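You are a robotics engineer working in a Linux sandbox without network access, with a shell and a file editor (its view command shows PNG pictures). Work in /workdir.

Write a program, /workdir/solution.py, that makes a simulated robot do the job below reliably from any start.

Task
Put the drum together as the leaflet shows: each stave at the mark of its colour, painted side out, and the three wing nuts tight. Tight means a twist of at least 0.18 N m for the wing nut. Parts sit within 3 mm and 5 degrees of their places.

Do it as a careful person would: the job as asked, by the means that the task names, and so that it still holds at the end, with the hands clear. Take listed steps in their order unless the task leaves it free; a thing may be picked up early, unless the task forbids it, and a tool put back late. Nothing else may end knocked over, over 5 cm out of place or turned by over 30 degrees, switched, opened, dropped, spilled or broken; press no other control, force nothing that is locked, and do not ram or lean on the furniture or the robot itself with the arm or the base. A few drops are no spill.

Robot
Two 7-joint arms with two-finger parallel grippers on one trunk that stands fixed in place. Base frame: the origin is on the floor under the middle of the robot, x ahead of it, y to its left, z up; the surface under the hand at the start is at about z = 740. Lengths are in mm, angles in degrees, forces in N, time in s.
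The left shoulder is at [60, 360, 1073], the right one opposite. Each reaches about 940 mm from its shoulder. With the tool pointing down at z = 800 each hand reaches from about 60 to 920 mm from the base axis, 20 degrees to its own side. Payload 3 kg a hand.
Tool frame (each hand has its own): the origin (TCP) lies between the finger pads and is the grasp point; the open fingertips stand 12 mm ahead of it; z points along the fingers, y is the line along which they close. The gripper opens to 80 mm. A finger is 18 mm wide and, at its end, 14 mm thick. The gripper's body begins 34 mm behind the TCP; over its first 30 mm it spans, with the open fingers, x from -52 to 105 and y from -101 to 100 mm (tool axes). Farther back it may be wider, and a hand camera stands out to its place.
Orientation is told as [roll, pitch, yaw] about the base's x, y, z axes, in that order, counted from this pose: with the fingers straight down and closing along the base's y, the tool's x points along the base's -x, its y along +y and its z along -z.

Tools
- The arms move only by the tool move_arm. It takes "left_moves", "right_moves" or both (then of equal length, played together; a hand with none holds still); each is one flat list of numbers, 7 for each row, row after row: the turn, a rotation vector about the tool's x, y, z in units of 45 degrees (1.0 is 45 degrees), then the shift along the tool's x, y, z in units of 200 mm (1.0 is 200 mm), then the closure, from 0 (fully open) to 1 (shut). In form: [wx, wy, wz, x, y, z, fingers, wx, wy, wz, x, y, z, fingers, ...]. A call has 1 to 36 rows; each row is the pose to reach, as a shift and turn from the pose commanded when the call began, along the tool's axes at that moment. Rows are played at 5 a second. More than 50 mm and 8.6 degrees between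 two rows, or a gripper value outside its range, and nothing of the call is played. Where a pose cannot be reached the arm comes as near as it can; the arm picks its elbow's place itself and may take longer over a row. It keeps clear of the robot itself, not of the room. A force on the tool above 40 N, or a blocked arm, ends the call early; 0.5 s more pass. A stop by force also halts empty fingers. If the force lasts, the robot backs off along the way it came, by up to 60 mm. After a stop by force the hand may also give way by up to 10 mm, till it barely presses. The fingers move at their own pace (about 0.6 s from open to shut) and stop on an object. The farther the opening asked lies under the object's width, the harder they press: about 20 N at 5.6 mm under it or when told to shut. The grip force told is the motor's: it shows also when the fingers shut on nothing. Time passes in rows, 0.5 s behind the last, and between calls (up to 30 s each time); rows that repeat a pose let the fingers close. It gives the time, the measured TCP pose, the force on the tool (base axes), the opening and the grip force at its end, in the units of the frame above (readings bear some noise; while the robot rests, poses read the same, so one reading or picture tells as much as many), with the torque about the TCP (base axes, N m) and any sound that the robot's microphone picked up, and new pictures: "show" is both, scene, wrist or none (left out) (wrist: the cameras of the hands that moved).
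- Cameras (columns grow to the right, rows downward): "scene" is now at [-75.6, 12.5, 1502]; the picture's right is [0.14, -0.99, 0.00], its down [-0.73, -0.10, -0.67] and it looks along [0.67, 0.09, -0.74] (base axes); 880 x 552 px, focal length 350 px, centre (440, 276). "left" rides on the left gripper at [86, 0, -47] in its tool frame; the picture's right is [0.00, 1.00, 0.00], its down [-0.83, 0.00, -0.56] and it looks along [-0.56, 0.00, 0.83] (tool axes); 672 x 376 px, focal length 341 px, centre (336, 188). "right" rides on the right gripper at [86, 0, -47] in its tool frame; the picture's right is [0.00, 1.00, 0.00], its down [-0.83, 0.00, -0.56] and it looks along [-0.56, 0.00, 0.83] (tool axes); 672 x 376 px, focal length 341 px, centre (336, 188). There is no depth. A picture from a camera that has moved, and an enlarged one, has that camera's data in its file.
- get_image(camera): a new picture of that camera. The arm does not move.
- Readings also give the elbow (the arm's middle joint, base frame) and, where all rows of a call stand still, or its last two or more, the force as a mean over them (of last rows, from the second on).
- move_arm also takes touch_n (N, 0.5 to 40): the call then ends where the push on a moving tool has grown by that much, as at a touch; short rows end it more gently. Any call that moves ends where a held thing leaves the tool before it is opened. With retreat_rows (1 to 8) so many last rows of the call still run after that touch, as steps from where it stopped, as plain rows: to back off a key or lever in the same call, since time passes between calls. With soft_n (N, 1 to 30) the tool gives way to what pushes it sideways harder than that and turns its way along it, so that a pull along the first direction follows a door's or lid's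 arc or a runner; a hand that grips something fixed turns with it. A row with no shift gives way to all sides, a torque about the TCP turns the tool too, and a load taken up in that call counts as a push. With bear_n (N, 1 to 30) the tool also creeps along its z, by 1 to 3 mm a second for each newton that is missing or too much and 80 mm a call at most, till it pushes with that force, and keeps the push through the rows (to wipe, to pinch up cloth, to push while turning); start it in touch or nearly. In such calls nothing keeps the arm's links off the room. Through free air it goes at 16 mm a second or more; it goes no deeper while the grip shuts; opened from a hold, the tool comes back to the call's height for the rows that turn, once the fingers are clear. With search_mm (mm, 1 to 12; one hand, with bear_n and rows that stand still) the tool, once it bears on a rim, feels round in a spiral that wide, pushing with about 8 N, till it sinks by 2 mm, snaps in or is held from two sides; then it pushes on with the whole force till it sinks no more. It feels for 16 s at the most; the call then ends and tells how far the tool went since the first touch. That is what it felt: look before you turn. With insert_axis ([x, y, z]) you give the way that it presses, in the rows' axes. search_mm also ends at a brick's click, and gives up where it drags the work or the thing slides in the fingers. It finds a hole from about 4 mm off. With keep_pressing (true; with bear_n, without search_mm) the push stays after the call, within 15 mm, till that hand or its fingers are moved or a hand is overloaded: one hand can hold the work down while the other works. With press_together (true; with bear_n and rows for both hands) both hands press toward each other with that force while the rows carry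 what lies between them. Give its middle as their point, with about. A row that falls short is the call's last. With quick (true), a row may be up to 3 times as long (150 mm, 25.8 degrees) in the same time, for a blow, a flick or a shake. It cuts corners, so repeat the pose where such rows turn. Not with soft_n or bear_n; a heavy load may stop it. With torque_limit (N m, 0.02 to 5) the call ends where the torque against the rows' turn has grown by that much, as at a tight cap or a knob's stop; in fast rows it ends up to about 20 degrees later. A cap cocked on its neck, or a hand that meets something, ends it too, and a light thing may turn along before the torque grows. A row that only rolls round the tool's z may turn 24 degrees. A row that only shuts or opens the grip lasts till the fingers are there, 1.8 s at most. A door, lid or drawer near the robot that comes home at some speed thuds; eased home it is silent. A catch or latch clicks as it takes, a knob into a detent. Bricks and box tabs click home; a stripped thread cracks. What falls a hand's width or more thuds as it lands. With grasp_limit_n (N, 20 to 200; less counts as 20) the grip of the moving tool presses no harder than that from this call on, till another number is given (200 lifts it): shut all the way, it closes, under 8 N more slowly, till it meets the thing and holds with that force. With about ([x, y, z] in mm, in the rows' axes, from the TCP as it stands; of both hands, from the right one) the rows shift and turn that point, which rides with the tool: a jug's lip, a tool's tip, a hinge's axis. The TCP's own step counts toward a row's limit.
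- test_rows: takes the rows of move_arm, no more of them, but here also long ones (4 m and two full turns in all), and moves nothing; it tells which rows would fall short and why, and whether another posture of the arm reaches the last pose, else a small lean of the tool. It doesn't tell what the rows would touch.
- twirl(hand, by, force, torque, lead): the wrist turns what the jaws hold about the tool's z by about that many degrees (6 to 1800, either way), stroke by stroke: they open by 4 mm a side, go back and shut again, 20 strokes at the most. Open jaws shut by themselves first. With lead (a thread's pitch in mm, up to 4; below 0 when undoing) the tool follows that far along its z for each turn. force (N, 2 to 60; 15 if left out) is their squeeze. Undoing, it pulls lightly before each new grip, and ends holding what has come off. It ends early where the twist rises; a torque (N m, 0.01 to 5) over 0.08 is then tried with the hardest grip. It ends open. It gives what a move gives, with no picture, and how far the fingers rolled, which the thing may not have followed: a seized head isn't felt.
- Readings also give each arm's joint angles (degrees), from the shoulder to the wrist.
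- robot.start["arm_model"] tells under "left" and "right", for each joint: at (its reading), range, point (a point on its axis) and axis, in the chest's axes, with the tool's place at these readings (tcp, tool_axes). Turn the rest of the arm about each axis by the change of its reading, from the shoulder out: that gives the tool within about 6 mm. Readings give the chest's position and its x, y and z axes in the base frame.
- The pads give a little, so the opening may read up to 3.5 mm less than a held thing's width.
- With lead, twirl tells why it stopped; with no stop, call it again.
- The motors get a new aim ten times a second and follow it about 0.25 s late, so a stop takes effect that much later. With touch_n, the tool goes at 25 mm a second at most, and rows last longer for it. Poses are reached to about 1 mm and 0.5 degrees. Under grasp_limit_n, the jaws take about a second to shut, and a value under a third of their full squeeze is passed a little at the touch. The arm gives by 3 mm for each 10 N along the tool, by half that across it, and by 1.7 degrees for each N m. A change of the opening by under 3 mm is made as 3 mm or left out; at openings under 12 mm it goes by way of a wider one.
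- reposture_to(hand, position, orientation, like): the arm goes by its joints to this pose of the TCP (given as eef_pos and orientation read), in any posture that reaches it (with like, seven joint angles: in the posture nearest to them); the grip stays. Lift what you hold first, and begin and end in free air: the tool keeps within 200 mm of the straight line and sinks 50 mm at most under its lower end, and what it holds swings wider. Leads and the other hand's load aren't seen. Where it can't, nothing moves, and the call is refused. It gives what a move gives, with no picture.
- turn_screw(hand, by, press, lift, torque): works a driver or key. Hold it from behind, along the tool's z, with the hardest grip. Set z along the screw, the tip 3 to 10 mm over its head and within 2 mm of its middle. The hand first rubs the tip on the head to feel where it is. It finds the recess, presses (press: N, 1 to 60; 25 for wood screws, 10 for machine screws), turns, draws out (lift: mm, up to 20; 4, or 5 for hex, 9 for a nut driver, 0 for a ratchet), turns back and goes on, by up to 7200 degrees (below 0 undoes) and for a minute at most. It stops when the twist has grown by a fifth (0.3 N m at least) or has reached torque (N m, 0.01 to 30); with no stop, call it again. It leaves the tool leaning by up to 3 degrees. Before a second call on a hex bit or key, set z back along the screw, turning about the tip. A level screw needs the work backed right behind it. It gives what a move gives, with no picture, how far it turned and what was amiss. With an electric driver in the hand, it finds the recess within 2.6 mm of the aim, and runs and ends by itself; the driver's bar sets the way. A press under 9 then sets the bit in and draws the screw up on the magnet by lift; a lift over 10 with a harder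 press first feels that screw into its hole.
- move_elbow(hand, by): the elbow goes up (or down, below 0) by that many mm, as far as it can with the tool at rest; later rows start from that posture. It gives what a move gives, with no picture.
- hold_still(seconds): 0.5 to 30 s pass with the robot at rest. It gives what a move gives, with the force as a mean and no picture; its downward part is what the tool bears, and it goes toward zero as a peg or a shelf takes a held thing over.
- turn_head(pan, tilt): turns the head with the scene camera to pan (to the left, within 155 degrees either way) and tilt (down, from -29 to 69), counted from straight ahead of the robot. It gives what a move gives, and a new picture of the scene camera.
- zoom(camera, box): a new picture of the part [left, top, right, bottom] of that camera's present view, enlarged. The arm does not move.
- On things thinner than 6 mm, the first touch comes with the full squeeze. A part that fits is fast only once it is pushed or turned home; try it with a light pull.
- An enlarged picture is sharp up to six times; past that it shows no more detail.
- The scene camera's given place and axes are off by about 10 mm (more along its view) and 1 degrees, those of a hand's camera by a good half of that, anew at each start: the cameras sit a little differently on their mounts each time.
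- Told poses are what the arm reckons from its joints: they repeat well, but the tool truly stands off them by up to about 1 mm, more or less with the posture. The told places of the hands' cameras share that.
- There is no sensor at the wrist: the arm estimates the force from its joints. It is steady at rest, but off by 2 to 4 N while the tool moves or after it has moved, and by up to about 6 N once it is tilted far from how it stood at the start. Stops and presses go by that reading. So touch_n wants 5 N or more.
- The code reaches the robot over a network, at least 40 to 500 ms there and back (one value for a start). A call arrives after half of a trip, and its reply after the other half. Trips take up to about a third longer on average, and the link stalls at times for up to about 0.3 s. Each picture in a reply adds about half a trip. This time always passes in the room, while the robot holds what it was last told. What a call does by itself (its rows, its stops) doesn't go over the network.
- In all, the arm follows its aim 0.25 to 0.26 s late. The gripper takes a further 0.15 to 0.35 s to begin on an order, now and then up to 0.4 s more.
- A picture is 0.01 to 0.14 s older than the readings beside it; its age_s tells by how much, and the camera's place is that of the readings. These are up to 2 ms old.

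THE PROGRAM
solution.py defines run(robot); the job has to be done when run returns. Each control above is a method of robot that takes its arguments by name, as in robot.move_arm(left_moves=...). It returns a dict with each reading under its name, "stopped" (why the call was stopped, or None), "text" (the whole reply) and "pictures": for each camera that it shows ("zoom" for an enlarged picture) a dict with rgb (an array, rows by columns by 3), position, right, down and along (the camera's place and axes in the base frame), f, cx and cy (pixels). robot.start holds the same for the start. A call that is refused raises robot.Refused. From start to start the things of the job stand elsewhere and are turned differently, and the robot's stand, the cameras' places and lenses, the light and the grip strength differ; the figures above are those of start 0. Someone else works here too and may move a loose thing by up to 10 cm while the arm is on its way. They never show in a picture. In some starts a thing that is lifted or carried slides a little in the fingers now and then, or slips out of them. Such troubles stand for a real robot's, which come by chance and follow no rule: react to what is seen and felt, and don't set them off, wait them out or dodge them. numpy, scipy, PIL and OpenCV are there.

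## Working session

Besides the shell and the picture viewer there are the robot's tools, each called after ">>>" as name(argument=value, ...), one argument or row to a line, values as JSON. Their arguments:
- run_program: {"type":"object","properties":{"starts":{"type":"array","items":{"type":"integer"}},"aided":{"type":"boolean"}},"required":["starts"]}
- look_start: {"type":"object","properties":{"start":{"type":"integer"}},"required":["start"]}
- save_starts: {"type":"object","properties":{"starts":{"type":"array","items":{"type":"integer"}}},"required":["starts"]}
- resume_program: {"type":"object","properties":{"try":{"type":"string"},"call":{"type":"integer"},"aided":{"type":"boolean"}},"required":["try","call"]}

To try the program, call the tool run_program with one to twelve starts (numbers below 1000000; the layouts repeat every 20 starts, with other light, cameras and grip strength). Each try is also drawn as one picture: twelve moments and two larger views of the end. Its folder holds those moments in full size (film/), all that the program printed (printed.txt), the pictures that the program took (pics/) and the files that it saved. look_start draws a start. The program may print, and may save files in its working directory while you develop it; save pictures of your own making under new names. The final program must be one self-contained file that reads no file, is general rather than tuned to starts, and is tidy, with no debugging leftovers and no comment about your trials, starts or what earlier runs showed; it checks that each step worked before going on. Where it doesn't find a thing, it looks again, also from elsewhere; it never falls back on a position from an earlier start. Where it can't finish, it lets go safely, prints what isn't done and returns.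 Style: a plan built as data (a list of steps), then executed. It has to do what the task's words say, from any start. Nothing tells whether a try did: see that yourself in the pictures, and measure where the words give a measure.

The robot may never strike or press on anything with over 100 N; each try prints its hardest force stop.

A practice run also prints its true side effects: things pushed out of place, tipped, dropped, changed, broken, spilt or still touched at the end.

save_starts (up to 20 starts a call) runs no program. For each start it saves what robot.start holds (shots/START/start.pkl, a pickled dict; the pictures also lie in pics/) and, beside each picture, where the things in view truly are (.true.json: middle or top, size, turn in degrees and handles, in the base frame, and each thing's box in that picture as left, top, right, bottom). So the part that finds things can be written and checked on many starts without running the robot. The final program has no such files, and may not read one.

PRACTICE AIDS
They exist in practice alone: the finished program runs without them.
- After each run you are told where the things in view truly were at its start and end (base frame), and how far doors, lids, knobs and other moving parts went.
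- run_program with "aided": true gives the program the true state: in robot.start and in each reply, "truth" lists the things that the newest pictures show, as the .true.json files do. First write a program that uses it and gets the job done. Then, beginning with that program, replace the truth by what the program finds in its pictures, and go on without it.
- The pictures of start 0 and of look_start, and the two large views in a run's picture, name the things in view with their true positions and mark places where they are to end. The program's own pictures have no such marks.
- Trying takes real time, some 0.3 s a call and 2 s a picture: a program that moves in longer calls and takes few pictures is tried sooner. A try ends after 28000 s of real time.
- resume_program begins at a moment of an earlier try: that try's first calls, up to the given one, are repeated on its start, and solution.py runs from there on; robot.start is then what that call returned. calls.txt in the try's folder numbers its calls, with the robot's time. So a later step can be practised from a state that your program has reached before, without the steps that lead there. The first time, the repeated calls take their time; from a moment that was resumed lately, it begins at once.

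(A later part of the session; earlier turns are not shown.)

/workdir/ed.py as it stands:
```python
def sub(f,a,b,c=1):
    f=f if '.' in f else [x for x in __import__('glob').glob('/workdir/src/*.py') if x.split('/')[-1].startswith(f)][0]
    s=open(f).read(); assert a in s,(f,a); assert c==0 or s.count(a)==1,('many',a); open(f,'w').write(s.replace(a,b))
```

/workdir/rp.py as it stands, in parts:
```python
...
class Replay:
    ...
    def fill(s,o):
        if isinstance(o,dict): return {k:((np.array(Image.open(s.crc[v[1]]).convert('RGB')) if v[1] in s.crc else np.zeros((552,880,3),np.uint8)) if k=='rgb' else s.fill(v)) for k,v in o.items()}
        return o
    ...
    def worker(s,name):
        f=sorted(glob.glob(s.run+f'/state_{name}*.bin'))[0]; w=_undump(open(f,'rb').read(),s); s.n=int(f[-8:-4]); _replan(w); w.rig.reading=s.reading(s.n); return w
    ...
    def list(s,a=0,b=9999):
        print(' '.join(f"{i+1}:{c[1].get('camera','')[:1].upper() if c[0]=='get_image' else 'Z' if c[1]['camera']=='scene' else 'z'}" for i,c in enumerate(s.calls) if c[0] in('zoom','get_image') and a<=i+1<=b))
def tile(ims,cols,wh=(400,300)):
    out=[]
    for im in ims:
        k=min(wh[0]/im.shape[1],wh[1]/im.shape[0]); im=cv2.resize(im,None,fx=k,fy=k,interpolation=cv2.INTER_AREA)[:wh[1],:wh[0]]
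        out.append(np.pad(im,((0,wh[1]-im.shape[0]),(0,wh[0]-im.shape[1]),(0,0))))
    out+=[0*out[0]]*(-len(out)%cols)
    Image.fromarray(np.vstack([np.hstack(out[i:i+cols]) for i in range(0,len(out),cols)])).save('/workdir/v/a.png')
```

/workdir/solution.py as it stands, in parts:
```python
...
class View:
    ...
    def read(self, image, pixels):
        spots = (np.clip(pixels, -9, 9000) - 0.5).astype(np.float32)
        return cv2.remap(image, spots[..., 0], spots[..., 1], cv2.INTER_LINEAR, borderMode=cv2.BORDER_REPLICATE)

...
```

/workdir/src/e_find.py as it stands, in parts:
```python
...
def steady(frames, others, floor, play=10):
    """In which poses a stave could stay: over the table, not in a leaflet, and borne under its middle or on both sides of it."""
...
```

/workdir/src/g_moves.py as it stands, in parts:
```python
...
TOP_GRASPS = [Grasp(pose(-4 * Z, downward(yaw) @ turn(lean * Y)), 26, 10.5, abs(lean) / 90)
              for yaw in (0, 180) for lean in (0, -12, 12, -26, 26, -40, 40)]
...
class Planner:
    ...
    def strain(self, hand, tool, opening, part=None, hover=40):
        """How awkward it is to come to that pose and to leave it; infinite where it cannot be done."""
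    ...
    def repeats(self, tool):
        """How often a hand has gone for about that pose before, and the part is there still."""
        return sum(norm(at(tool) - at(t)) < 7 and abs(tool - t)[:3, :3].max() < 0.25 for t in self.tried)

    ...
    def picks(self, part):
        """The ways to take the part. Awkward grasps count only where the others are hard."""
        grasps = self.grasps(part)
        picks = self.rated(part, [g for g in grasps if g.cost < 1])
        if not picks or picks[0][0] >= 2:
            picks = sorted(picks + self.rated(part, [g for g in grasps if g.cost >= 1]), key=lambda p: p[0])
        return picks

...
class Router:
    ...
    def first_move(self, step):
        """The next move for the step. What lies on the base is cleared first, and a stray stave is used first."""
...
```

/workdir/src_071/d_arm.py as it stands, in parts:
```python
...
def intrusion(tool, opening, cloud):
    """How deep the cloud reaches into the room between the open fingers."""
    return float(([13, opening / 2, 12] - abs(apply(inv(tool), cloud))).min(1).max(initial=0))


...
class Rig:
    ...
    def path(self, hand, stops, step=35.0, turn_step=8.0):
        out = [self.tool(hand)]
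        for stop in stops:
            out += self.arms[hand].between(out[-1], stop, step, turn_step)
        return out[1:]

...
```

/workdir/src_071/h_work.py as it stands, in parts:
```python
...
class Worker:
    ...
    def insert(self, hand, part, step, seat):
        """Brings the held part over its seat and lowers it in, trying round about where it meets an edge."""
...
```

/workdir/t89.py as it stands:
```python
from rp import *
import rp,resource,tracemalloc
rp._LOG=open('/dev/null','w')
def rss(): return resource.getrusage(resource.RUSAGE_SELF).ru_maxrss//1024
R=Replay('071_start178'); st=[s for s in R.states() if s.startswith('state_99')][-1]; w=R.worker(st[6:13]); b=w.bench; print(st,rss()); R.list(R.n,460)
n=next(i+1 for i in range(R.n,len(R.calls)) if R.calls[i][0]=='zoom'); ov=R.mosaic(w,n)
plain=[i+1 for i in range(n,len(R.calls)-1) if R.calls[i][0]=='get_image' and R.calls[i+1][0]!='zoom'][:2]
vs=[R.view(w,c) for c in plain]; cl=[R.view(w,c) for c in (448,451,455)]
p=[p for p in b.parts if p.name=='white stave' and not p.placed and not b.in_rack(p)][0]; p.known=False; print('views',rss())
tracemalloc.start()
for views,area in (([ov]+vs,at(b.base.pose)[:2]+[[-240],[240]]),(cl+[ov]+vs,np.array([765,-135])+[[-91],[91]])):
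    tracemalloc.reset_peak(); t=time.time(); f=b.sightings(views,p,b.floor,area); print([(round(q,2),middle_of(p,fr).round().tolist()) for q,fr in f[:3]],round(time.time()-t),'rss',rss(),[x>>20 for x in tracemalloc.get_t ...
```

```bash
cd /workdir && python - <<'E'
from ed import sub
sub('e_','''        frames = frames[steady(frames, others, floor)]
''','''        frames = np.concatenate([some[steady(some, others, floor)] for some in np.array_split(frames, len(frames) // 8000 + 1)])
''')
sub('g_','''            if (cost := grasp.cost + self.strain(hand, tool, grasp.opening, part)) < np.inf:
                picks.append((cost + self.repeats(tool) + intrusion(tool, grasp.opening, cloud) / 2, hand, grasp))
''','''            if (cost := grasp.cost + self.strain(hand, tool, grasp.opening, part)) < np.inf:
                depth = intrusion(tool, grasp.opening, cloud)
                if depth < 4 or grasp not in TOP_GRASPS:
                    picks.append((cost + self.repeats(tool) + depth / 2, hand, grasp))
''')
E
(python t89.py 2>&1 | tail -2 | cut -c1-250 > /tmp/m1 &) ; python - <<'E' 2>&1 | tail -18 | cut -c1-220
import sys; sys.path.insert(0,'/workdir')
from rp import *
R=Replay('071_start178')
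for st in '01_0094','04_0357','04_0389','04_0419':
    w=R.worker(st); w.router.first_move(w.plan[int(st[:2])])
ims=[]
zs=[i+1 for i,c in enumerate(R.calls) if c[0]=='zoom' and c[1]['camera']!='scene' and 326<i<357][-3:]
for c in zs+[i+1 for i,c in enumerate(R.calls) if c[0]=='get_image' and (357<i<364 or 419<i<428)]+[441]:
    ims.append(list(R.fill(R.calls[c-1][2])['pictures'].values())[0]['rgb'])
tile(ims,3,(520,300))
E
grep -E "# (36[0-4]|42[2-8]) " runs/071_start178/log.txt | cut -c1-230; sleep 25; cat /tmp/m1
```

```text
  first_move red stave [595. -38. 767.  73.  38.  26.] 3.63 left grasp [  -0.   10. -110.  -78.  -46.  -45.] ('stage', [529.0, -8.0, 745.0, 85.0, 34.0, 32.0])  (2.6s)
  first_move white stave [651. 348. 878. -17. -17.  86.] 9.77 left grasp [   0.    2.  -25.   15.   21. -105.] ('stage', [414.0, 77.0, 821.0, -17.0, -63.0, 112.0])  (6.2s)
  first_move white stave [649. 348. 879. -18. -17.  85.] 10.12 left grasp [  0.   2. -25.  16. -21. 105.] ('stage', [404.0, 75.0, 786.0, -40.0, -79.0, 115.0])  (7.3s)
  first_move white stave [648. 348. 876. -19. -18.  86.] 9.25 left grasp [   0.    2.  -25.   16.   23. -105.] ('stage', [414.0, 76.0, 821.0, -16.0, -63.0, 112.0])  (6.3s)
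  # 360 l 4  t 824.2 [638.4, 348.4, 909.5] [22.1, 0.1, -93.3] F [1.4, 1.0, 0.5] M [-0.27, 0.09, -0.08] w 26.5 0.1 
  # 362 l 2  t 825.6 [642.5, 348.9, 899.3] [22.0, 0.9, -92.4] F [-0.3, 1.7, 1.4] M [-0.44, -0.1, -0.04] w 26.5 0.1 
  # 363 l 7 {'touch_n': 7.0} t 827.0 [644.8, 348.8, 897.8] [22.0, 0.9, -92.5] F [0.4, 1.8, 2.9] M [-0.31, -0.07, -0.17] w 26.1 0.0 ["stopped in row 3 (left hand): the force on the tool changed by as much as was asked; the commande
  # 364 l 2  t 828.0 [637.1, 348.7, 908.4] [22.4, 0.5, -92.5] F [0.1, 1.3, -0.3] M [-0.31, -0.17, -0.11] w 26.5 0.1 
  # 422 l 4  t 1007.5 [636.1, 364.8, 903.8] [25.9, -23.2, -103.9] F [1.5, 2.3, -2.3] M [-0.32, -0.09, -0.31] w 25.7 0.0 
  # 424 l 2  t 1009.0 [639.5, 363.0, 894.7] [26.4, -23.0, -103.6] F [1.4, 2.5, -0.4] M [-0.38, 0.06, -0.28] w 25.7 0.1 
  # 425 l 7 {'touch_n': 7.0} t 1011.1 [648.7, 352.8, 874.2] [26.3, -22.9, -103.5] F [-0.8, 4.8, 3.3] M [-0.45, 0.08, -0.16] w 26.9 4.9 
  # 426 l 2  t 1016.9 [648.4, 352.0, 872.7] [25.5, -23.1, -103.1] F [-2.2, 0.6, 1.3] M [-0.11, 0.28, -0.09] w 23.8 35.1 
  # 427 l 2  t 1018.4 [649.4, 351.9, 872.5] [26.2, -22.8, -103.4] F [0.6, 0.5, -0.4] M [-0.2, -0.06, -0.1] w 25.7 0.5 
  # 428 l 3  t 1019.6 [635.9, 368.5, 904.2] [26.2, -22.8, -103.4] F [2.6, 0.6, -2.5] M [-0.19, 0.03, -0.5] w 25.7 0.0 
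```

View /workdir/v/a.png

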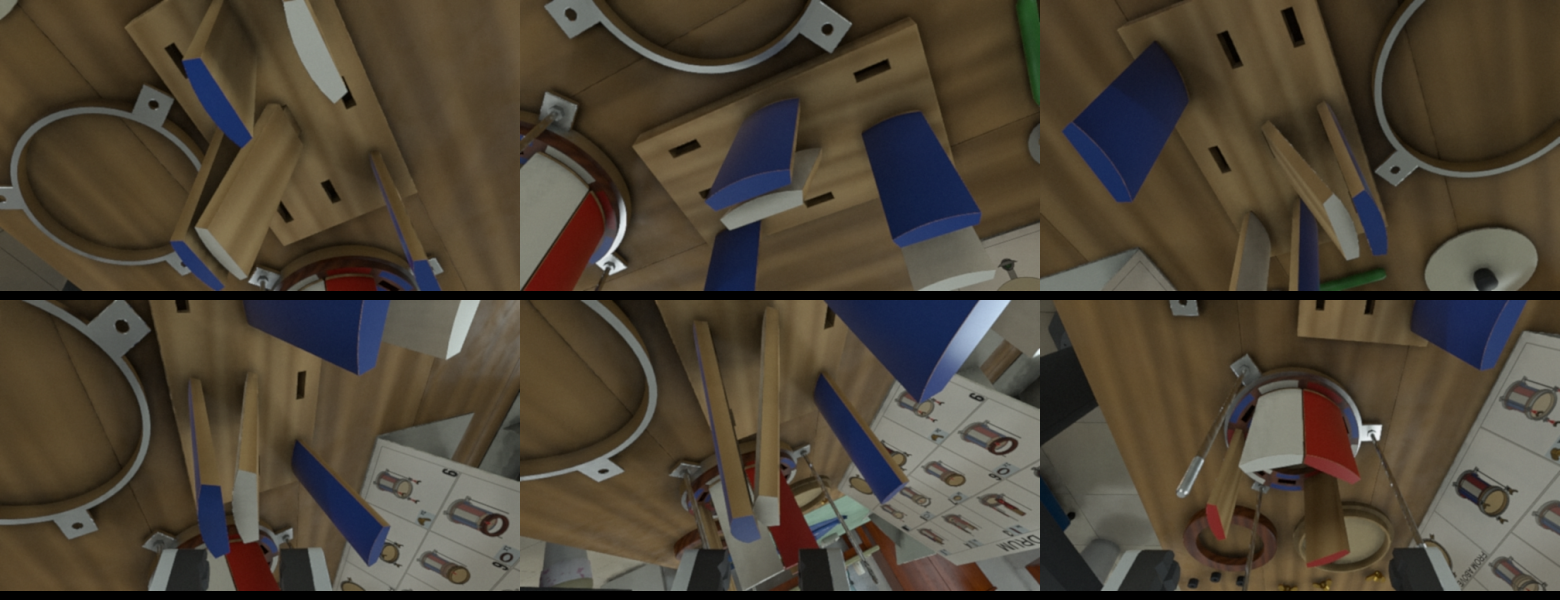

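```bash
cd /workdir && ls && diff -r src src_071 | head -60; cat /tmp/m1 2>/dev/null | tail; nproc; free -m
```

```text
a0.txt
a1.txt
b0.txt
b1.txt
ba0.py
ba1.py
ba2.py
build.py
coarse0.pkl
coarse1.pkl
dev.py
ds.pkl
ds.py
dv.py
e1.py
e2.py
e3.py
e4.py
e5.py
e6.py
e7.py
ed.py
g1.py
g2.py
g3.py
g4.py
g5.py
g6.py
he0.npy
he1.npy
hooks.py
lg.py
lib0.py
lib1.py
lq.py
ls2.py
mont.py
o0.txt
o1.txt
o2.txt
o3.txt
o4.txt
p1.py
p2.py
p3.py
p4.py
p_under.py
patch.py
pics
rp.py
runs
s0.txt
s1.txt
shots
sim.py
solution.py
src
src_039
src_043
src_049
src_052
src_054
src_063
src_066
src_067
src_071
src_bak1
src_v1
start0
t1.py
t2.py
t20.py
t21.py
t22.py
t23.py
t24.py
t25.py
t26.py
t27.py
t28.py
t29.py
t3.py
t30.py
t31.py
t32.py
t33.py
t34.py
t35.py
t36.py
t37.py
t4.py
t40.py
t41.py
t42.py
t43.py
t44.py
t45.py
t46.py
t47.py
t48.py
t49.py
t5.py
t50.py
t50o.py
t51.py
t52.py
t53.py
t54.py
t55.py
t56.py
t57.py
t58.py
t59.py
t6.py
t60.py
t61.py
t62.py
t63.py
t64.py
t65.py
t66.py
t67.py
t68.py
t69.py
t7.py
t70.py
t71.py
t72.py
t73.py
t80.py
t81.py
t82.py
t83.py
t84.py
t85.py
t86.py
t87.py
t88.py
t89.py
tl.py
tools_show.py
tq.py
trk.py
v
diff -r src/e_find.py src_071/e_find.py
256c256
<         frames = np.concatenate([some[steady(some, others, floor)] for some in np.array_split(frames, len(frames) // 8000 + 1)])
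---
>         frames = frames[steady(frames, others, floor)]
diff -r src/g_moves.py src_071/g_moves.py
202,204c202
<                 depth = intrusion(tool, grasp.opening, cloud)
<                 if depth < 4 or grasp not in TOP_GRASPS:
<                     picks.append((cost + self.repeats(tool) + depth / 2, hand, grasp))
---
>                 picks.append((cost + self.repeats(tool) + intrusion(tool, grasp.opening, cloud) / 2, hand, grasp))
[(0.44, [747.0, 263.0, 817.0]), (0.4, [656.0, 347.0, 823.0]), (0.32, [764.0, -136.0, 785.0])] 27 rss 341 [6, 151]
[(0.44, [747.0, 263.0, 817.0]), (0.4, [656.0, 347.0, 823.0]), (0.22, [677.0, 353.0, 820.0])] 35 rss 402 [8, 181]
2
               total        used        free      shared  buff/cache   available
Mem:            3984         377        3330          13         539        3607
Swap:              0           0           0
```

```bash
cd /workdir && python build.py final && wc solution.py && python -m pyflakes solution.py 2>&1 | head; python -c "import ast;ast.parse(open('solution.py').read())"; grep -n -i -E "open\(|pickle|truth|debug|trial|start [0-9]|import " solution.py | head -30; sed -n 170,260p src/g_moves.py
```

```text
2819 lines
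  2818  18322 148188 solution.py
python3.13: No module named pyflakes
6:import contextlib
7:import itertools
9:import cv2
10:import numpy as np
11:from scipy import ndimage
12:from scipy.optimize import least_squares
13:from scipy.spatial import cKDTree
14:from scipy.spatial.transform import Rotation
            return np.inf
        if norm((at(backed(tool, 207)) - self.rig.arms[other(hand)].points[0])[:2]) < 310:
            return np.inf
        cloud, tree = self.bench.obstacles(part)
        gaps = hand_gaps(tool, opening, cloud)
        fingers, body = gaps[:4].min(), min(gaps[4:].min(), hand_heights(tool, opening)[4:].min() - floor)
        if fingers < 0.7 or body < 4 or hand_gaps(backed(tool, 38), opening, cloud, 3).min() < 2:
            return np.inf
        if overhung(tool, cloud, 3) or overhung(backed(tool, 38), cloud, 3):
            return np.inf
        joints = arm.posture(tool)
        room = -1 if joints is None else arm.gap(joints, tree, floor)
        if room < 8:
            return np.inf
        return (np.exp(-fingers / 5) + 2 * np.exp(-body / 10) + 2 * np.exp(-room / 20) + (twist / 150) ** 4
                + (max(stretch - 640, 0) / 66) ** 2 + angle(tool[:3, 2], -Z) / 120 + 0.8 * arm.overbent(joints))

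    def grasps(self, part):
        if part.kind in WALLED:
            return WALL_GRASPS[part.kind]
        return {"stave": stave_grasps, "nut": nut_grasps, "buffer": buffer_grasps}[part.kind](part, self.bench.level_under(part))

    def repeats(self, tool):
        """How often a hand has gone for about that pose before, and the part is there still."""
        return sum(norm(at(tool) - at(t)) < 7 and abs(tool - t)[:3, :3].max() < 0.25 for t in self.tried)

    def rated(self, part, grasps):
        """Those of the grasps that can be made, as (cost, hand, grasp), the easiest first. Taking more than the part is hard."""
        picks, cloud = [], self.bench.obstacles(part)[0]
        for grasp, hand in itertools.product(grasps, HANDS):
            tool = part.pose @ grasp.tool
            if (cost := grasp.cost + self.strain(hand, tool, grasp.opening, part)) < np.inf:
                depth = intrusion(tool, grasp.opening, cloud)
                if depth < 4 or grasp not in TOP_GRASPS:
                    picks.append((cost + self.repeats(tool) + depth / 2, hand, grasp))
        return sorted(picks, key=lambda p: p[0])

    def picks(self, part):
        """The ways to take the part. Awkward grasps count only where the others are hard."""
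        grasps = self.grasps(part)
        picks = self.rated(part, [g for g in grasps if g.cost < 1])
        if not picks or picks[0][0] >= 2:
            picks = sorted(picks + self.rated(part, [g for g in grasps if g.cost >= 1]), key=lambda p: p[0])
        return picks

    def room_along(self, hand, path, opening):
        """The least room that the hand, the arm and what is held have along the path."""
        arm, held, floor = self.rig.arms[hand], self.rig.held[hand], self.bench.floor
        (cloud, tree), joints, least = self.bench.obstacles(), self.rig.joints(hand), np.inf
        load = apply(held.pose, held.shape.cloud[::3]) if held else None
        for tool in path:
            joints = arm.solve(tool, joints, 20)
            if joints is None:
                return -np.inf
            least = min(least, *hand_gaps(tool, opening, cloud), *hand_heights(tool, opening) - floor)
            least = min(least, arm.gap(joints, tree, floor) + 8)
            if held:
                points = apply(tool, load)
                least = min(least, tree.query(points, distance_upper_bound=60)[0].min(), points[:, 2].min() - floor)
        return least

    def way(self, hand, goal, width):
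        """The stops of a way that goes up as far as is needed and across to over the goal, or None."""
        arm, start, ways = self.rig.arms[hand], self.rig.tool(hand), []
        for height in max(start[2, 3], goal[2, 3]) + np.arange(0, 360, 20):
            if ways and height > 1200:
                break
            first, last = (self.drawn_in(arm, raised(frame, height - frame[2, 3])) for frame in (start, goal))
            for stops in [first, last], [first, self.midway(arm, first, last), last]:
                across = [first] + [f for a, b in zip(stops, stops[1:]) for f in arm.between(a, b, 20, 8)]
                ways.append((self.room_along(hand, across, width), stops))
                if ways[-1][0] > -np.inf:
                    break
            if ways[-1][0] > 20:
                break
        room, stops = max(ways, key=lambda w: w[0])
        return stops if room > 6 else None

    def cross(self, hand, goal, opening, step):
        """Goes up and across to over the pose. Returns where it ends."""
        rig, width = self.rig, max(self.rig.opening(hand), opening or 0)
        stops = self.way(hand, goal, width)
        if not stops and (rig.joints(hand)[5] < 0 or rig.swivel(hand) > 40):
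            rig.unwind(hand)
            stops = self.way(hand, goal, width)
        if not stops:
            raise Trouble(f"there is no way for the {hand} arm")
        if overhung(rig.tool(hand), self.bench.obstacles()[0], 12):
            self.creep(hand, stops[0])
        rig.move(hand, *stops, opening=opening, step=step)
        return stops[-1]
```

```bash
cd /workdir && cat src/h_work.py
```

```text
# ---------------------------------------------------------------- the work

FULL_TWIST, DRAG = 0.55, 1.5
NUT_SEAT, NUT_START = 191.0, 196.0


class Step:
    """One line of the plan: an action of the worker's, and for a part its seat, a pose in the base's frame.

    entry is how far above the seat the part first meets what takes it, above how far it is held to be
    aimed, and short how far it may be let go. turns are the turns about its axis that leave it
    the same, and lean is how far the tool may lean meanwhile.
    """

    def __init__(self, action, kind, seat=None, entry=0.0, above=50.0, short=0.0, turns=(0,), lean=20.0, colour=None):
        self.action, self.kind, self.colour = action, kind, colour
        self.seat, self.entry, self.above, self.short, self.turns, self.lean = seat, entry, above, short, turns, lean
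        self.part, self.done = None, False

    @property
    def name(self):
        return f"{self.colour} {self.kind}" if self.colour else self.kind

    def fits(self, part, base):
        """Whether the part is in this step's seat. A nut may be anywhere on its thread; a stave that is down is in its slot."""
        local = inv(base.pose @ self.seat) @ part.pose
        off = middle_of(part, local) - part.shape.cloud.mean(0)
        if self.kind == "nut":
            off[2] -= np.clip(off[2], NUT_SEAT - NUT_START, 0)
        if self.kind == "stave":
            off[0] -= np.clip(off[0], -6, 6)
        upright = abs(local[2, 2]) if self.kind == "buffer" else local[2, 2]
        turned = min(abs(wrap(heading(local[:, 0]) - a)) for a in self.turns)
        return part.name == self.name and norm(off) < 3.5 and upright > 0.995 and turned < 12


def make_plan(marks):
    """The leaflet's steps, in its order. marks are the colours at the base's nine slots."""
    rods = polar(ROD_RADIUS, RODS)
    return [
        *(Step("place", "stave", slot, entry=TENON, above=154, lean=42, colour=colour)
          for colour in COLOURS for slot, mark in zip(BASE_SLOTS, marks) if mark == colour),
        Step("place", "ring", shift(z=SEAT_HEIGHTS["ring"]), entry=6.4, above=34, turns=ANY_WAY),
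        Step("place", "head", shift(z=SEAT_HEIGHTS["head"]), entry=7, above=34, turns=ANY_WAY),
        Step("place", "hoop", shift(z=SEAT_HEIGHTS["hoop"]), entry=24, above=50, short=6, turns=RODS),
        *(Step("place", "buffer", pose(rod + 179 * Z), entry=21, above=46, turns=ANY_WAY, lean=28) for rod in rods),
        *(Step("place", "nut", pose(rod + NUT_START * Z), entry=4, above=30, turns=ANY_WAY, lean=3) for rod in rods),
        Step("run_down", "running down of the nuts"),
        Step("tighten", "tightening of the nuts"),
    ]


class Worker:
    def __init__(self, robot):
        self.rig = Rig(robot)
        self.bench = Bench(self.rig)
        self.planner = Planner(self.rig, self.bench)
        self.router = Router(self.planner)
        self.plan, self.origin, self.idle = [], None, {hand: [] for hand in HANDS}

    # ---- looking

    def prepare(self):
        """Makes the plan. Where the things are not found, it looks again with the head turned."""
        rig, (pan, tilt) = self.rig, self.rig.reading["head pan, tilt"]
        for aside in 0, -9, 9, -4:
            with reported():
                if aside:
                    rig.turn_head(pan + aside, tilt)
                for hand in HANDS:
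                    self.planner.retire(hand)
                self.explore()
                self.plan = make_plan(self.bench.marks)
                return
            self.bench.forget()

    def explore(self):
        """Finds the base, sets the three cameras right on it and finds the parts."""
        rig, bench = self.rig, self.bench
        wide, overview = rig.look_wide(), bench.overview()
        if find_base(overview, bench.base) < SHOWS["base"]:
            raise Trouble("the base is not in sight")
        seen_base = bench.base.pose
        bench.base.pose = level(raised(seen_base, TABLE - seen_base[2, 3]))
        for hand in "right", "left":
            self.planner.call_up(hand)
            target, views = at(bench.base.pose) + BASE_HEIGHT * Z, []
            for yaw, aside, opening in (-45, -90, 80), (-20, 110, 30), (45, 90, 55), (20, -110, 15):
                axes = downward(heading(target - rig.arms[hand].points[0]) + yaw)
                rig.move(hand, pose(target - axes @ apply(CAMERA, [aside, 0, 345]), axes), opening=opening)
                views.append(rig.look(hand))
            bench.calibrate(hand, views)
        self.examine([overview], bench.take_stock(wide, overview, seen_base))

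    def look_round(self, spot, yaws, radius=None):
        """Pictures of a spot from those sides, by the nearer hand. With a radius, they are enlarged to show that much of it."""
        rig, views = self.rig, []
        hand = min(HANDS, key=lambda h: norm(rig.arms[h].points[0] - spot))
        self.planner.call_up(hand)
        for yaw in yaws:
            axes = downward(heading(spot - rig.arms[hand].points[0]) + yaw * rig.arms[hand].side)
            tool = pose(spot - axes @ apply(CAMERA, (self.bench.floor + 350 - spot[2]) * Z), axes)
            with contextlib.suppress(Trouble):
                self.planner.travel(hand, self.planner.drawn_in(rig.arms[hand], tool), 80)
                views.append(rig.look_at(spot + polar(radius, span(180, 30)), hand) if radius else rig.look(hand))
        return views

    def examine(self, views, doubtful, most=4):
        """Takes a close look at what may be missing parts in these views."""
        bench, looked = self.bench, []
        for quality, probe in doubtful:
            middle = middle_of(probe)
            if bench.missing(probe.kind) and bench.credible(probe, quality + WORTH_A_LOOK[probe.kind], probe.pose) \
                    and len(looked) < most and all(norm(middle - spot) > 25 for spot in looked):
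                looked.append(middle)
                close = self.look_round(middle, (-120, -25, 70), np.ptp(probe.shape.cloud, axis=0).max() / 2 + 40)
                bench.confirm(close + views[:1 + 2 * (probe.kind == "stave")], probe)

    def survey(self):
        """Looks at all things anew, seeks those that are not where they were, and notes which steps still hold."""
        for _ in range(3):
            self.clear_hands()
            views = self.find_loose()
            self.take_score()
            if not self.bench.review_drum(views):
                return
            self.take_score()

    def find_loose(self):
        """Finds the base, the rack and all loose parts again. Returns the views of the drum."""
        bench = self.bench
        overview = bench.overview()
        bench.track_base(overview)
        bench.track_rack(overview)
        for part in bench.parts:
            part.known &= part.kind != "stave" or part.placed or bench.in_rack(part)
        of_drum = None
        for spot in bench.places_to_look():
            views = [overview] + self.look_round(np.r_[spot, bench.floor + 40], (-65, 65))
            bench.review(views, [p for p in bench.parts if not p.placed])
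            self.examine(views, bench.find_missing(views, spot + [[-240], [240]]))
            of_drum = of_drum or views
        return of_drum

    def take_score(self):
        """Notes which parts are in their seats, and so which steps are done."""
        bench = self.bench
        for step in self.plan:
            if step.action == "place" and not (step.part and step.part.covered):
                step.part = next((p for p in bench.bodies if step.fits(p, bench.base)), None)
                step.done = step.part is not None
                if step.done and step.kind == "stave":
                    step.part.pose = bench.base.pose @ step.seat
        for part in bench.parts:
            part.placed = any(step.part is part for step in self.plan)
        self.note_covered()

    def sight(self, hand, part, hemmed=False):
        """Measures the base and the held part in one pair of pictures. Among its like, the part is left to the hand's camera."""
        rig, bench = self.rig, self.bench
        load = apply(rig.where(part), part.shape.cloud)
        close, scene = rig.look(hand), rig.look_at(np.concatenate([bench.drum_outline(), load]))
        bench.track_base(scene, close)
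        if hemmed:
            bench.refine_held([close], part)
        else:
            bench.track_held([close, scene], part)

    # ---- taking and leaving

    def pick(self, move):
        """Takes the part. Tells whether it was where the move was planned for."""
        rig, bench, planner = self.rig, self.bench, self.planner
        hand, part, planned = move.hand, move.part, move.part.pose
        planner.tried.append(planned @ move.grasp.tool)
        planner.call_up(hand)
        planner.travel(hand, backed(planned @ move.grasp.tool, 38), move.grasp.opening)
        bench.relocate(rig.look(hand), part)
        if displacement(part, planned) > 7:
            return False
        grasp = min(planner.grasps(part), key=move.grasp.unlikeness)
        tool = part.pose @ grasp.tool
        if norm(turn_of(inv(rig.tool(hand)) @ tool)) > 10:
            return False
        rig.move(hand, backed(tool, 26))
        if rig.feel_way(hand, raised(tool, 2 * grasp.flush), 4) > 2.5:
            rig.move(hand, backed(tool, 38))
            raise Trouble(f"something is in the way of the fingers at the {part.name}")
        if grasp.flush:
            rig.feel_way(hand, raised(tool, -4), 1, 5)
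        width = rig.set_fingers(hand, 0)
        if not (3 < width < grasp.opening - 3 if grasp.rough else abs(width - grasp.width) < 3):
            rig.set_fingers(hand, grasp.opening)
            rig.move(hand, backed(tool, 38))
            bench.ghosts += [middle_of(part)] * (width < 3)
            raise Trouble(f"the fingers missed the {part.name}")
        self.origin, racked = part.pose, bench.in_rack(part)
        self.take(hand, part, grasp)
        for goal in pose(planner.way_out(part)) @ rig.tool(hand):
            if rig.feel_way(hand, goal, 5, 14) > 8:
                rig.feel_way(hand, tool)
                self.let_go(hand, grasp.opening)
                raise Trouble(f"the {part.name} does not come away")
        if not racked:
            planner.leave_edge(hand)
        return True

    def drag(self, move):
        """Presses the fingertips on the part, and draws it over the table if its goal lies elsewhere."""
        rig, hand, tool = self.rig, move.hand, move.part.pose @ move.grasp.tool
        self.planner.tried.append(tool)
        self.planner.call_up(hand)
        self.planner.travel(hand, raised(tool, 25), move.grasp.opening)
        if rig.feel_way(hand, raised(tool, -6), 2, 6) < 14 and displacement(move.part, move.goal) > 1:
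            rig.feel_way(hand, raised(move.goal @ inv(move.part.pose), -2.5) @ rig.tool(hand), 5, 22)
            move.part.pose = pose((at(rig.tool(hand)) - at(tool)) * [1, 1, 0]) @ move.part.pose
        rig.move(hand, raised(rig.tool(hand), 25), step=8)
        move.part.known = False

    def tow(self, move):
        """Takes the drum by a rod, lifts that side a little and draws it over the table."""
        rig, bench, hand, before = self.rig, self.bench, move.hand, move.part.pose
        tool = before @ move.grasp.tool
        self.planner.call_up(hand)
        self.planner.travel(hand, raised(tool, 26), move.grasp.opening)
        if rig.feel_way(hand, tool, 4) < 3 and rig.set_fingers(hand, 0) > 3:
            rig.feel_way(hand, raised(tool, 3), 1, 15)
            if rig.feel_way(hand, pose(at(move.goal @ move.grasp.tool) + 3 * Z, tool[:3, :3]), 4, 12) < 20:
                bench.base.pose = move.goal
                bench.follow_base(before)
            rig.feel_way(hand, raised(rig.tool(hand), -4), 1, 12)
        rig.set_fingers(hand, move.grasp.opening)
        rig.move(hand, raised(rig.tool(hand), 38), step=12)

    def take(self, hand, part, grasp):
        self.rig.take(hand, part)
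        part.pose = shift(y=-(part.pose @ grasp.tool)[1, 3]) @ part.pose

    def let_go(self, hand, opening):
        if self.rig.held[hand]:
            self.rig.release(hand)
        self.rig.set_fingers(hand, opening)
        self.rig.move(hand, backed(self.rig.tool(hand), 38), step=12)

    def put_down(self, hand, part, goal, opening):
        rig = self.rig
        self.planner.travel(hand, raised(goal @ inv(part.pose), 25))
        self.bench.track_held([rig.look(hand)], part)
        rig.feel_way(hand, raised(goal @ inv(part.pose), 7), 4)
        rig.feel_way(hand, raised(goal @ inv(part.pose), -3), 1, 5)
        rig.move(hand, raised(rig.tool(hand), 1))
        self.let_go(hand, opening)
        part.pose = self.router.settled(part, goal)

    def put_back(self, hand, part):
        """Brings a held part to the rack or to a free spot."""
        grasp = Grasp(inv(part.pose), min(self.rig.opening(hand) + 14, 80), self.rig.opening(hand))
        probe = Body(part.kind, part.shape, self.rig.where(part))
        move = self.router.racking(part, hand, grasp) or next(self.router.stagings(probe, [(0, hand, grasp)]), None)
        try:
            self.put_down(hand, part, move.goal if move else self.origin, grasp.opening)
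        except Trouble:
            part.known = False

    def clear_hands(self):
        """Puts back what the hands hold, and parks them. Whatever else the fingers are shut on is let go where it is borne."""
        rig = self.rig
        for hand in HANDS:
            if rig.held[hand]:
                self.put_back(hand, rig.held[hand])
            if rig.closure[hand] == 1 and (width := rig.set_fingers(hand, 0)) > 3:
                rig.feel_way(hand, raised(rig.tool(hand), -300), 5)
                self.let_go(hand, min(width + (14 if rig.held[hand] else 36), 80))
        for hand in sorted(HANDS, key=lambda h: -rig.tool(h)[2, 3]):
            try:
                self.planner.park(hand)
            except Trouble:
                rig.unwind(hand)
                self.planner.retire(hand)

    def hand_over(self, giver, part, grasp):
        rig, bench, taker = self.rig, self.bench, other(giver)
        self.planner.travel(giver, self.router.meeting(giver, part, inv(part.pose)) @ inv(part.pose))
        bench.track_held([rig.look(giver), rig.look_at(apply(rig.where(part), part.shape.cloud))], part)
        rig.move(taker, backed(rig.where(part) @ grasp.tool, 150), opening=grasp.opening)
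        for back in 50, 30:
            rig.move(taker, backed(rig.where(part) @ grasp.tool, back))
            bench.track_held([rig.look(taker)], part)
        tool = rig.where(part) @ grasp.tool
        rig.move(taker, backed(tool, 24))
        if rig.feel_way(taker, tool, 4, 9) > 4 or abs(rig.set_fingers(taker, 0) - grasp.width) > 3:
            rig.set_fingers(taker, grasp.opening)
            rig.move(taker, backed(tool, 150))
            raise Trouble(f"the {taker} hand missed the {part.name}")
        rig.release(giver)
        self.take(taker, part, grasp)
        rig.set_fingers(giver, rig.opening(giver) + 20)
        rig.move(giver, backed(rig.tool(giver), 120), step=15)
        self.planner.park(giver)

    # ---- the steps

    def insert(self, hand, part, step, seat):
        """Brings the held part over its seat and lowers it in, trying round about where it meets an edge."""
        rig, bench = self.rig, self.bench
        outward = seat[:3, 1] * 6 if step.kind == "stave" else np.zeros(3)

        def aim(rise, aside=np.zeros(3)):
            return raised(bench.base.pose @ pose(aside) @ seat @ inv(part.pose), rise)

        for _ in range(3):
            self.planner.travel(hand, aim(step.above, outward))
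            self.sight(hand, part)
            if norm((at(aim(step.above, outward)) - at(rig.tool(hand)))[:2]) < 12:
                break
        points = part.shape.cloud[abs(part.shape.cloud[:, 2] - part.shape.cloud[:, 2].min()) < 1]
        for nudge in [(0, 0), (0, 0), *polar(0.9, [0, 180, 90, 270])[:, :2], *polar(1.7, span(180, 45)[1:])[:, :2]]:
            rig.move(hand, aim(step.above - 8, outward))
            if rig.feel_way(hand, aim(step.entry + 9, outward), 5) > 4 or rig.reading["stopped"]:
                raise Trouble(f"the {part.name} met something on its way down")
            self.sight(hand, part, step.kind == "stave")
            aside = seat[:3, :2] @ nudge
            rig.settle(hand, aim(step.entry + 3, aside), apply(part.pose, points))
            rig.feel_way(hand, raised(rig.tool(hand), -7), 1)
            proud = (rig.tool(hand) - aim(0))[2, 3]
            if proud < step.entry - 2:
                rig.feel_way(hand, raised(rig.tool(hand), -proud - 4), 2, 9)
                proud = (rig.tool(hand) - aim(0))[2, 3]
            if proud < step.short + 2.9:
                return
            rig.move(hand, raised(rig.tool(hand), step.entry + 8 - proud), aim(step.entry + 9, outward), step=6)
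            rig.move(hand, aim(step.above, outward), step=15)
            self.sight(hand, part)
        raise Trouble(f"the {part.name} does not go in")

    def place(self, step):
        """Brings a part for the step one move nearer to its seat."""
        bench, move = self.bench, self.router.first_move(step)
        hand, part, grasp, seat = move.hand, move.part, move.grasp, inv(bench.base.pose) @ move.goal
        if part is bench.base or not grasp.width:
            (self.tow if grasp.width else self.drag)(move)
            self.survey()
            return
        disturbs = bench.on_base(part)
        if not self.pick(move):
            return
        if not move.seats:
            self.put_down(hand, part, move.goal, grasp.opening)
            if disturbs or (part.kind == "stave" and (grasp.rough or displacement(part, move.goal) > 5)):
                self.survey()
            return
        if move.second:
            self.hand_over(hand, part, move.second)
            hand, grasp = other(hand), move.second
        self.insert(hand, part, step, seat)
        if step.kind == "nut":
            self.start_nut(hand, part, seat)
        else:
            self.let_go(hand, grasp.width + 10)
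            part.pose = bench.base.pose @ seat
        step.part, step.done, part.placed = part, True, True
        self.check_seat(hand, part)
        self.note_covered()

    def note_covered(self):
        """A part is out of sight once one of another kind lies on it."""
        for k, step in enumerate(self.plan):
            if step.part:
                step.part.covered = any(later.part and later.kind != step.kind for later in self.plan[k:])

    def check_seat(self, hand, part):
        close = self.rig.look(hand)
        if part.kind == "nut" or not self.bench.seated([close], part):
            self.bench.track_base(self.rig.look_at(self.bench.drum_outline()), close)
            if not self.bench.seated([close], part):
                part.known = part.kind != "stave"
                raise Trouble(f"the {part.name} does not sit right")

    # ---- the nuts

    def start_nut(self, hand, nut, seat):
        """Turns the nut, which sits on the rod's tip, onto the thread and leaves it."""
        turned, _ = self.rig.roll(hand, 250, 12, bear_n=5)
        self.rig.release(hand)
        nut.pose = pose(at(self.bench.base.pose @ seat) - PITCH * turned / 360 * Z, level(nut.pose)[:3, :3])
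        self.rig.set_fingers(hand, WINGS_OPEN)
        self.leave_nut(hand, nut)

    def grip_barrel(self, hand, nut):
        """Takes the nut by its barrel, with the wings between the fingers, which drive them where the barrel slips.

        Returns how far the wrist can turn from there.
        """
        rig, arm = self.rig, self.rig.arms[hand]
        tool = min(nut.pose @ spin(Z, [68, 248]) @ OVER_NUT, key=lambda t: abs(arm.wrist(t) - 55))
        if abs(arm.wrist(tool) - arm.wrist(rig.tool(hand))) > 10:
            rig.roll(hand, arm.wrist(rig.tool(hand)) - arm.wrist(tool), 22)
        rig.move(hand, tool)
        if not 13 < rig.set_fingers(hand, 0) < 30:
            rig.set_fingers(hand, WINGS_OPEN)
            raise Trouble("the fingers missed a nut's barrel")
        return 150 + arm.wrist(tool)

    def stroke(self, hand, nut, by, each):
        """Turns the gripped nut on. Tells whether the twist stopped the hand."""
        turned, stopped = self.rig.roll(hand, by, each, torque_limit=FULL_TWIST)
        sinks = np.clip(nut.pose[2, 3] - self.bench.floor - NUT_SEAT, 0, PITCH * turned / 360)
        nut.pose = raised(nut.pose, -sinks) @ spin(Z, -turned)
        return stopped

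    def slack(self, nut):
        """How far the nut can be turned before it may meet its buffer."""
        return 360 * (nut.pose[2, 3] - self.bench.floor - NUT_SEAT - 0.3) / PITCH

    def pull_tight(self, hand, nut):
        """Turns the nut bit by bit till the wrist bears the full twist or the whole drum turns along.

        The drum takes well over the twist that is asked to be turned on the table. Returns the nut's own turn, or None.
        """
        rig, bench = self.rig, self.bench
        turned, room, unseen, drag, twists = 0, 0, 0, 0, [0.2, 0.2]
        while drag < DRAG and min(twists[-3:]) < FULL_TWIST and turned < 1200:
            if room < 20:
                rig.set_fingers(hand, WINGS_OPEN)
                self.idle[hand].append(rig.moment(hand)[2])
                room = self.grip_barrel(hand, nut)
                bench.track_drag(hand, nut, unseen)
                unseen = 0
            by = np.interp(max(twists[-2:]), [0.1, 0.2, 0.35], [20, 10, 5])
            stopped = self.stroke(hand, nut, by, 4)
            twists.append(max(rig.moment(hand)[2] - np.median(self.idle[hand]), 0.2 * stopped))
            turned, room, unseen = turned + by, room - by, unseen + by
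            if max(twists[-2:]) > 0.1:
                drag, unseen = bench.track_drag(hand, nut, unseen), 0
        rig.set_fingers(hand, WINGS_OPEN)
        return turned - drag if turned < 1200 else None

    def reach_nut(self, nut):
        """Brings the open fingers of the handier hand round the wings of a nut on its rod. Returns that hand."""
        rig, planner = self.rig, self.planner
        ways = [(planner.strain(hand, tool, WINGS_OPEN, nut) + planner.parked(hand), hand, tool)
                for hand in HANDS for tool in nut.pose @ spin(Z, [0, 180]) @ OVER_NUT]
        _, hand, tool = min(ways, key=lambda w: w[0])
        grasp = inv(nut.pose) @ tool
        planner.call_up(hand)
        planner.travel(hand, backed(tool, 42), WINGS_OPEN)
        self.idle[hand].append(rig.moment(hand)[2])
        self.check_seat(hand, nut)
        rig.move(hand, backed(nut.pose @ grasp, 28))
        if rig.feel_way(hand, nut.pose @ grasp, 4) > 3:
            raise Trouble("something is in the way of the fingers at a nut")
        return hand

    def leave_nut(self, hand, nut):
        """Lifts the open fingers off, and turns the hand so that its camera faces the wings."""
        rig, wrist = self.rig, self.rig.arms[hand].wrist
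        tools = [t for t in nut.pose @ spin(Z, [0, 180]) @ OVER_NUT if abs(wrist(t)) < 150]
        tool = min(tools, key=lambda t: abs(wrist(t) - wrist(rig.tool(hand))))
        rig.move(hand, backed(rig.tool(hand), 20), backed(tool, 42))
        self.idle[hand].append(rig.moment(hand)[2])

    def nuts(self):
        return [step.part for step in self.plan if step.kind == "nut"]

    def run_down(self, step):
        """Turns each nut down till it nearly meets its buffer, so that the hoop stays level."""
        for nut in reversed(self.nuts()):
            if self.slack(nut) > 30:
                hand, stopped = self.reach_nut(nut), False
                while self.slack(nut) > 30 and not stopped:
                    stopped = self.stroke(hand, nut, min(self.slack(nut), self.grip_barrel(hand, nut)), 20)
                    self.rig.set_fingers(hand, WINGS_OPEN)
                    self.bench.track_drag(hand, nut, 8)
                self.leave_nut(hand, nut)
        step.done = True

    def tighten(self, step):
        """Goes round the nuts till one has been pulled tight and the other two are found tight after it."""
        firm = 0
        for nut in self.nuts() * 4:
            hand = self.reach_nut(nut)
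            turned = self.pull_tight(hand, nut)
            self.leave_nut(hand, nut)
            firm = 0 if turned is None else firm + 1 if turned < 60 else 1
            if firm == 3:
                step.done = True
                return
        raise Trouble("the nuts do not get tight")

    # ---- the whole job

    def do(self, step):
        for _ in range(8):
            getattr(self, step.action)(step)
            if step.done:
                return
        raise Trouble(f"the {step.name} does not get to its place")

    def carry_out(self):
        """Works through the plan. After a trouble it looks anew, till that has been in vain too often; a slip is no such case."""
        furthest = in_vain = 0
        for attempt in range(40):
            slips = self.rig.slips
            with reported():
                if attempt or self.bench.missing():
                    self.survey()
                for step in self.plan:
                    if not step.done:
                        self.do(step)
                return
            done = sum(step.done for step in self.plan)
            in_vain = in_vain * (done <= furthest) + (self.rig.slips == slips) * (2 if self.bench.missing() else 1)
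            furthest = max(furthest, done)
            if in_vain > 6:
                return


def run(robot):
    worker = Worker(robot)
    worker.prepare()
    if not worker.plan:
        print("Nothing is done: the parts of the drum were not found.")
        return
    worker.carry_out()
    with reported():
        worker.clear_hands()
    undone = [step.name for step in worker.plan if not step.done]
    print("Not done: " + ", ".join(undone) if undone else "The drum is put together.")
```

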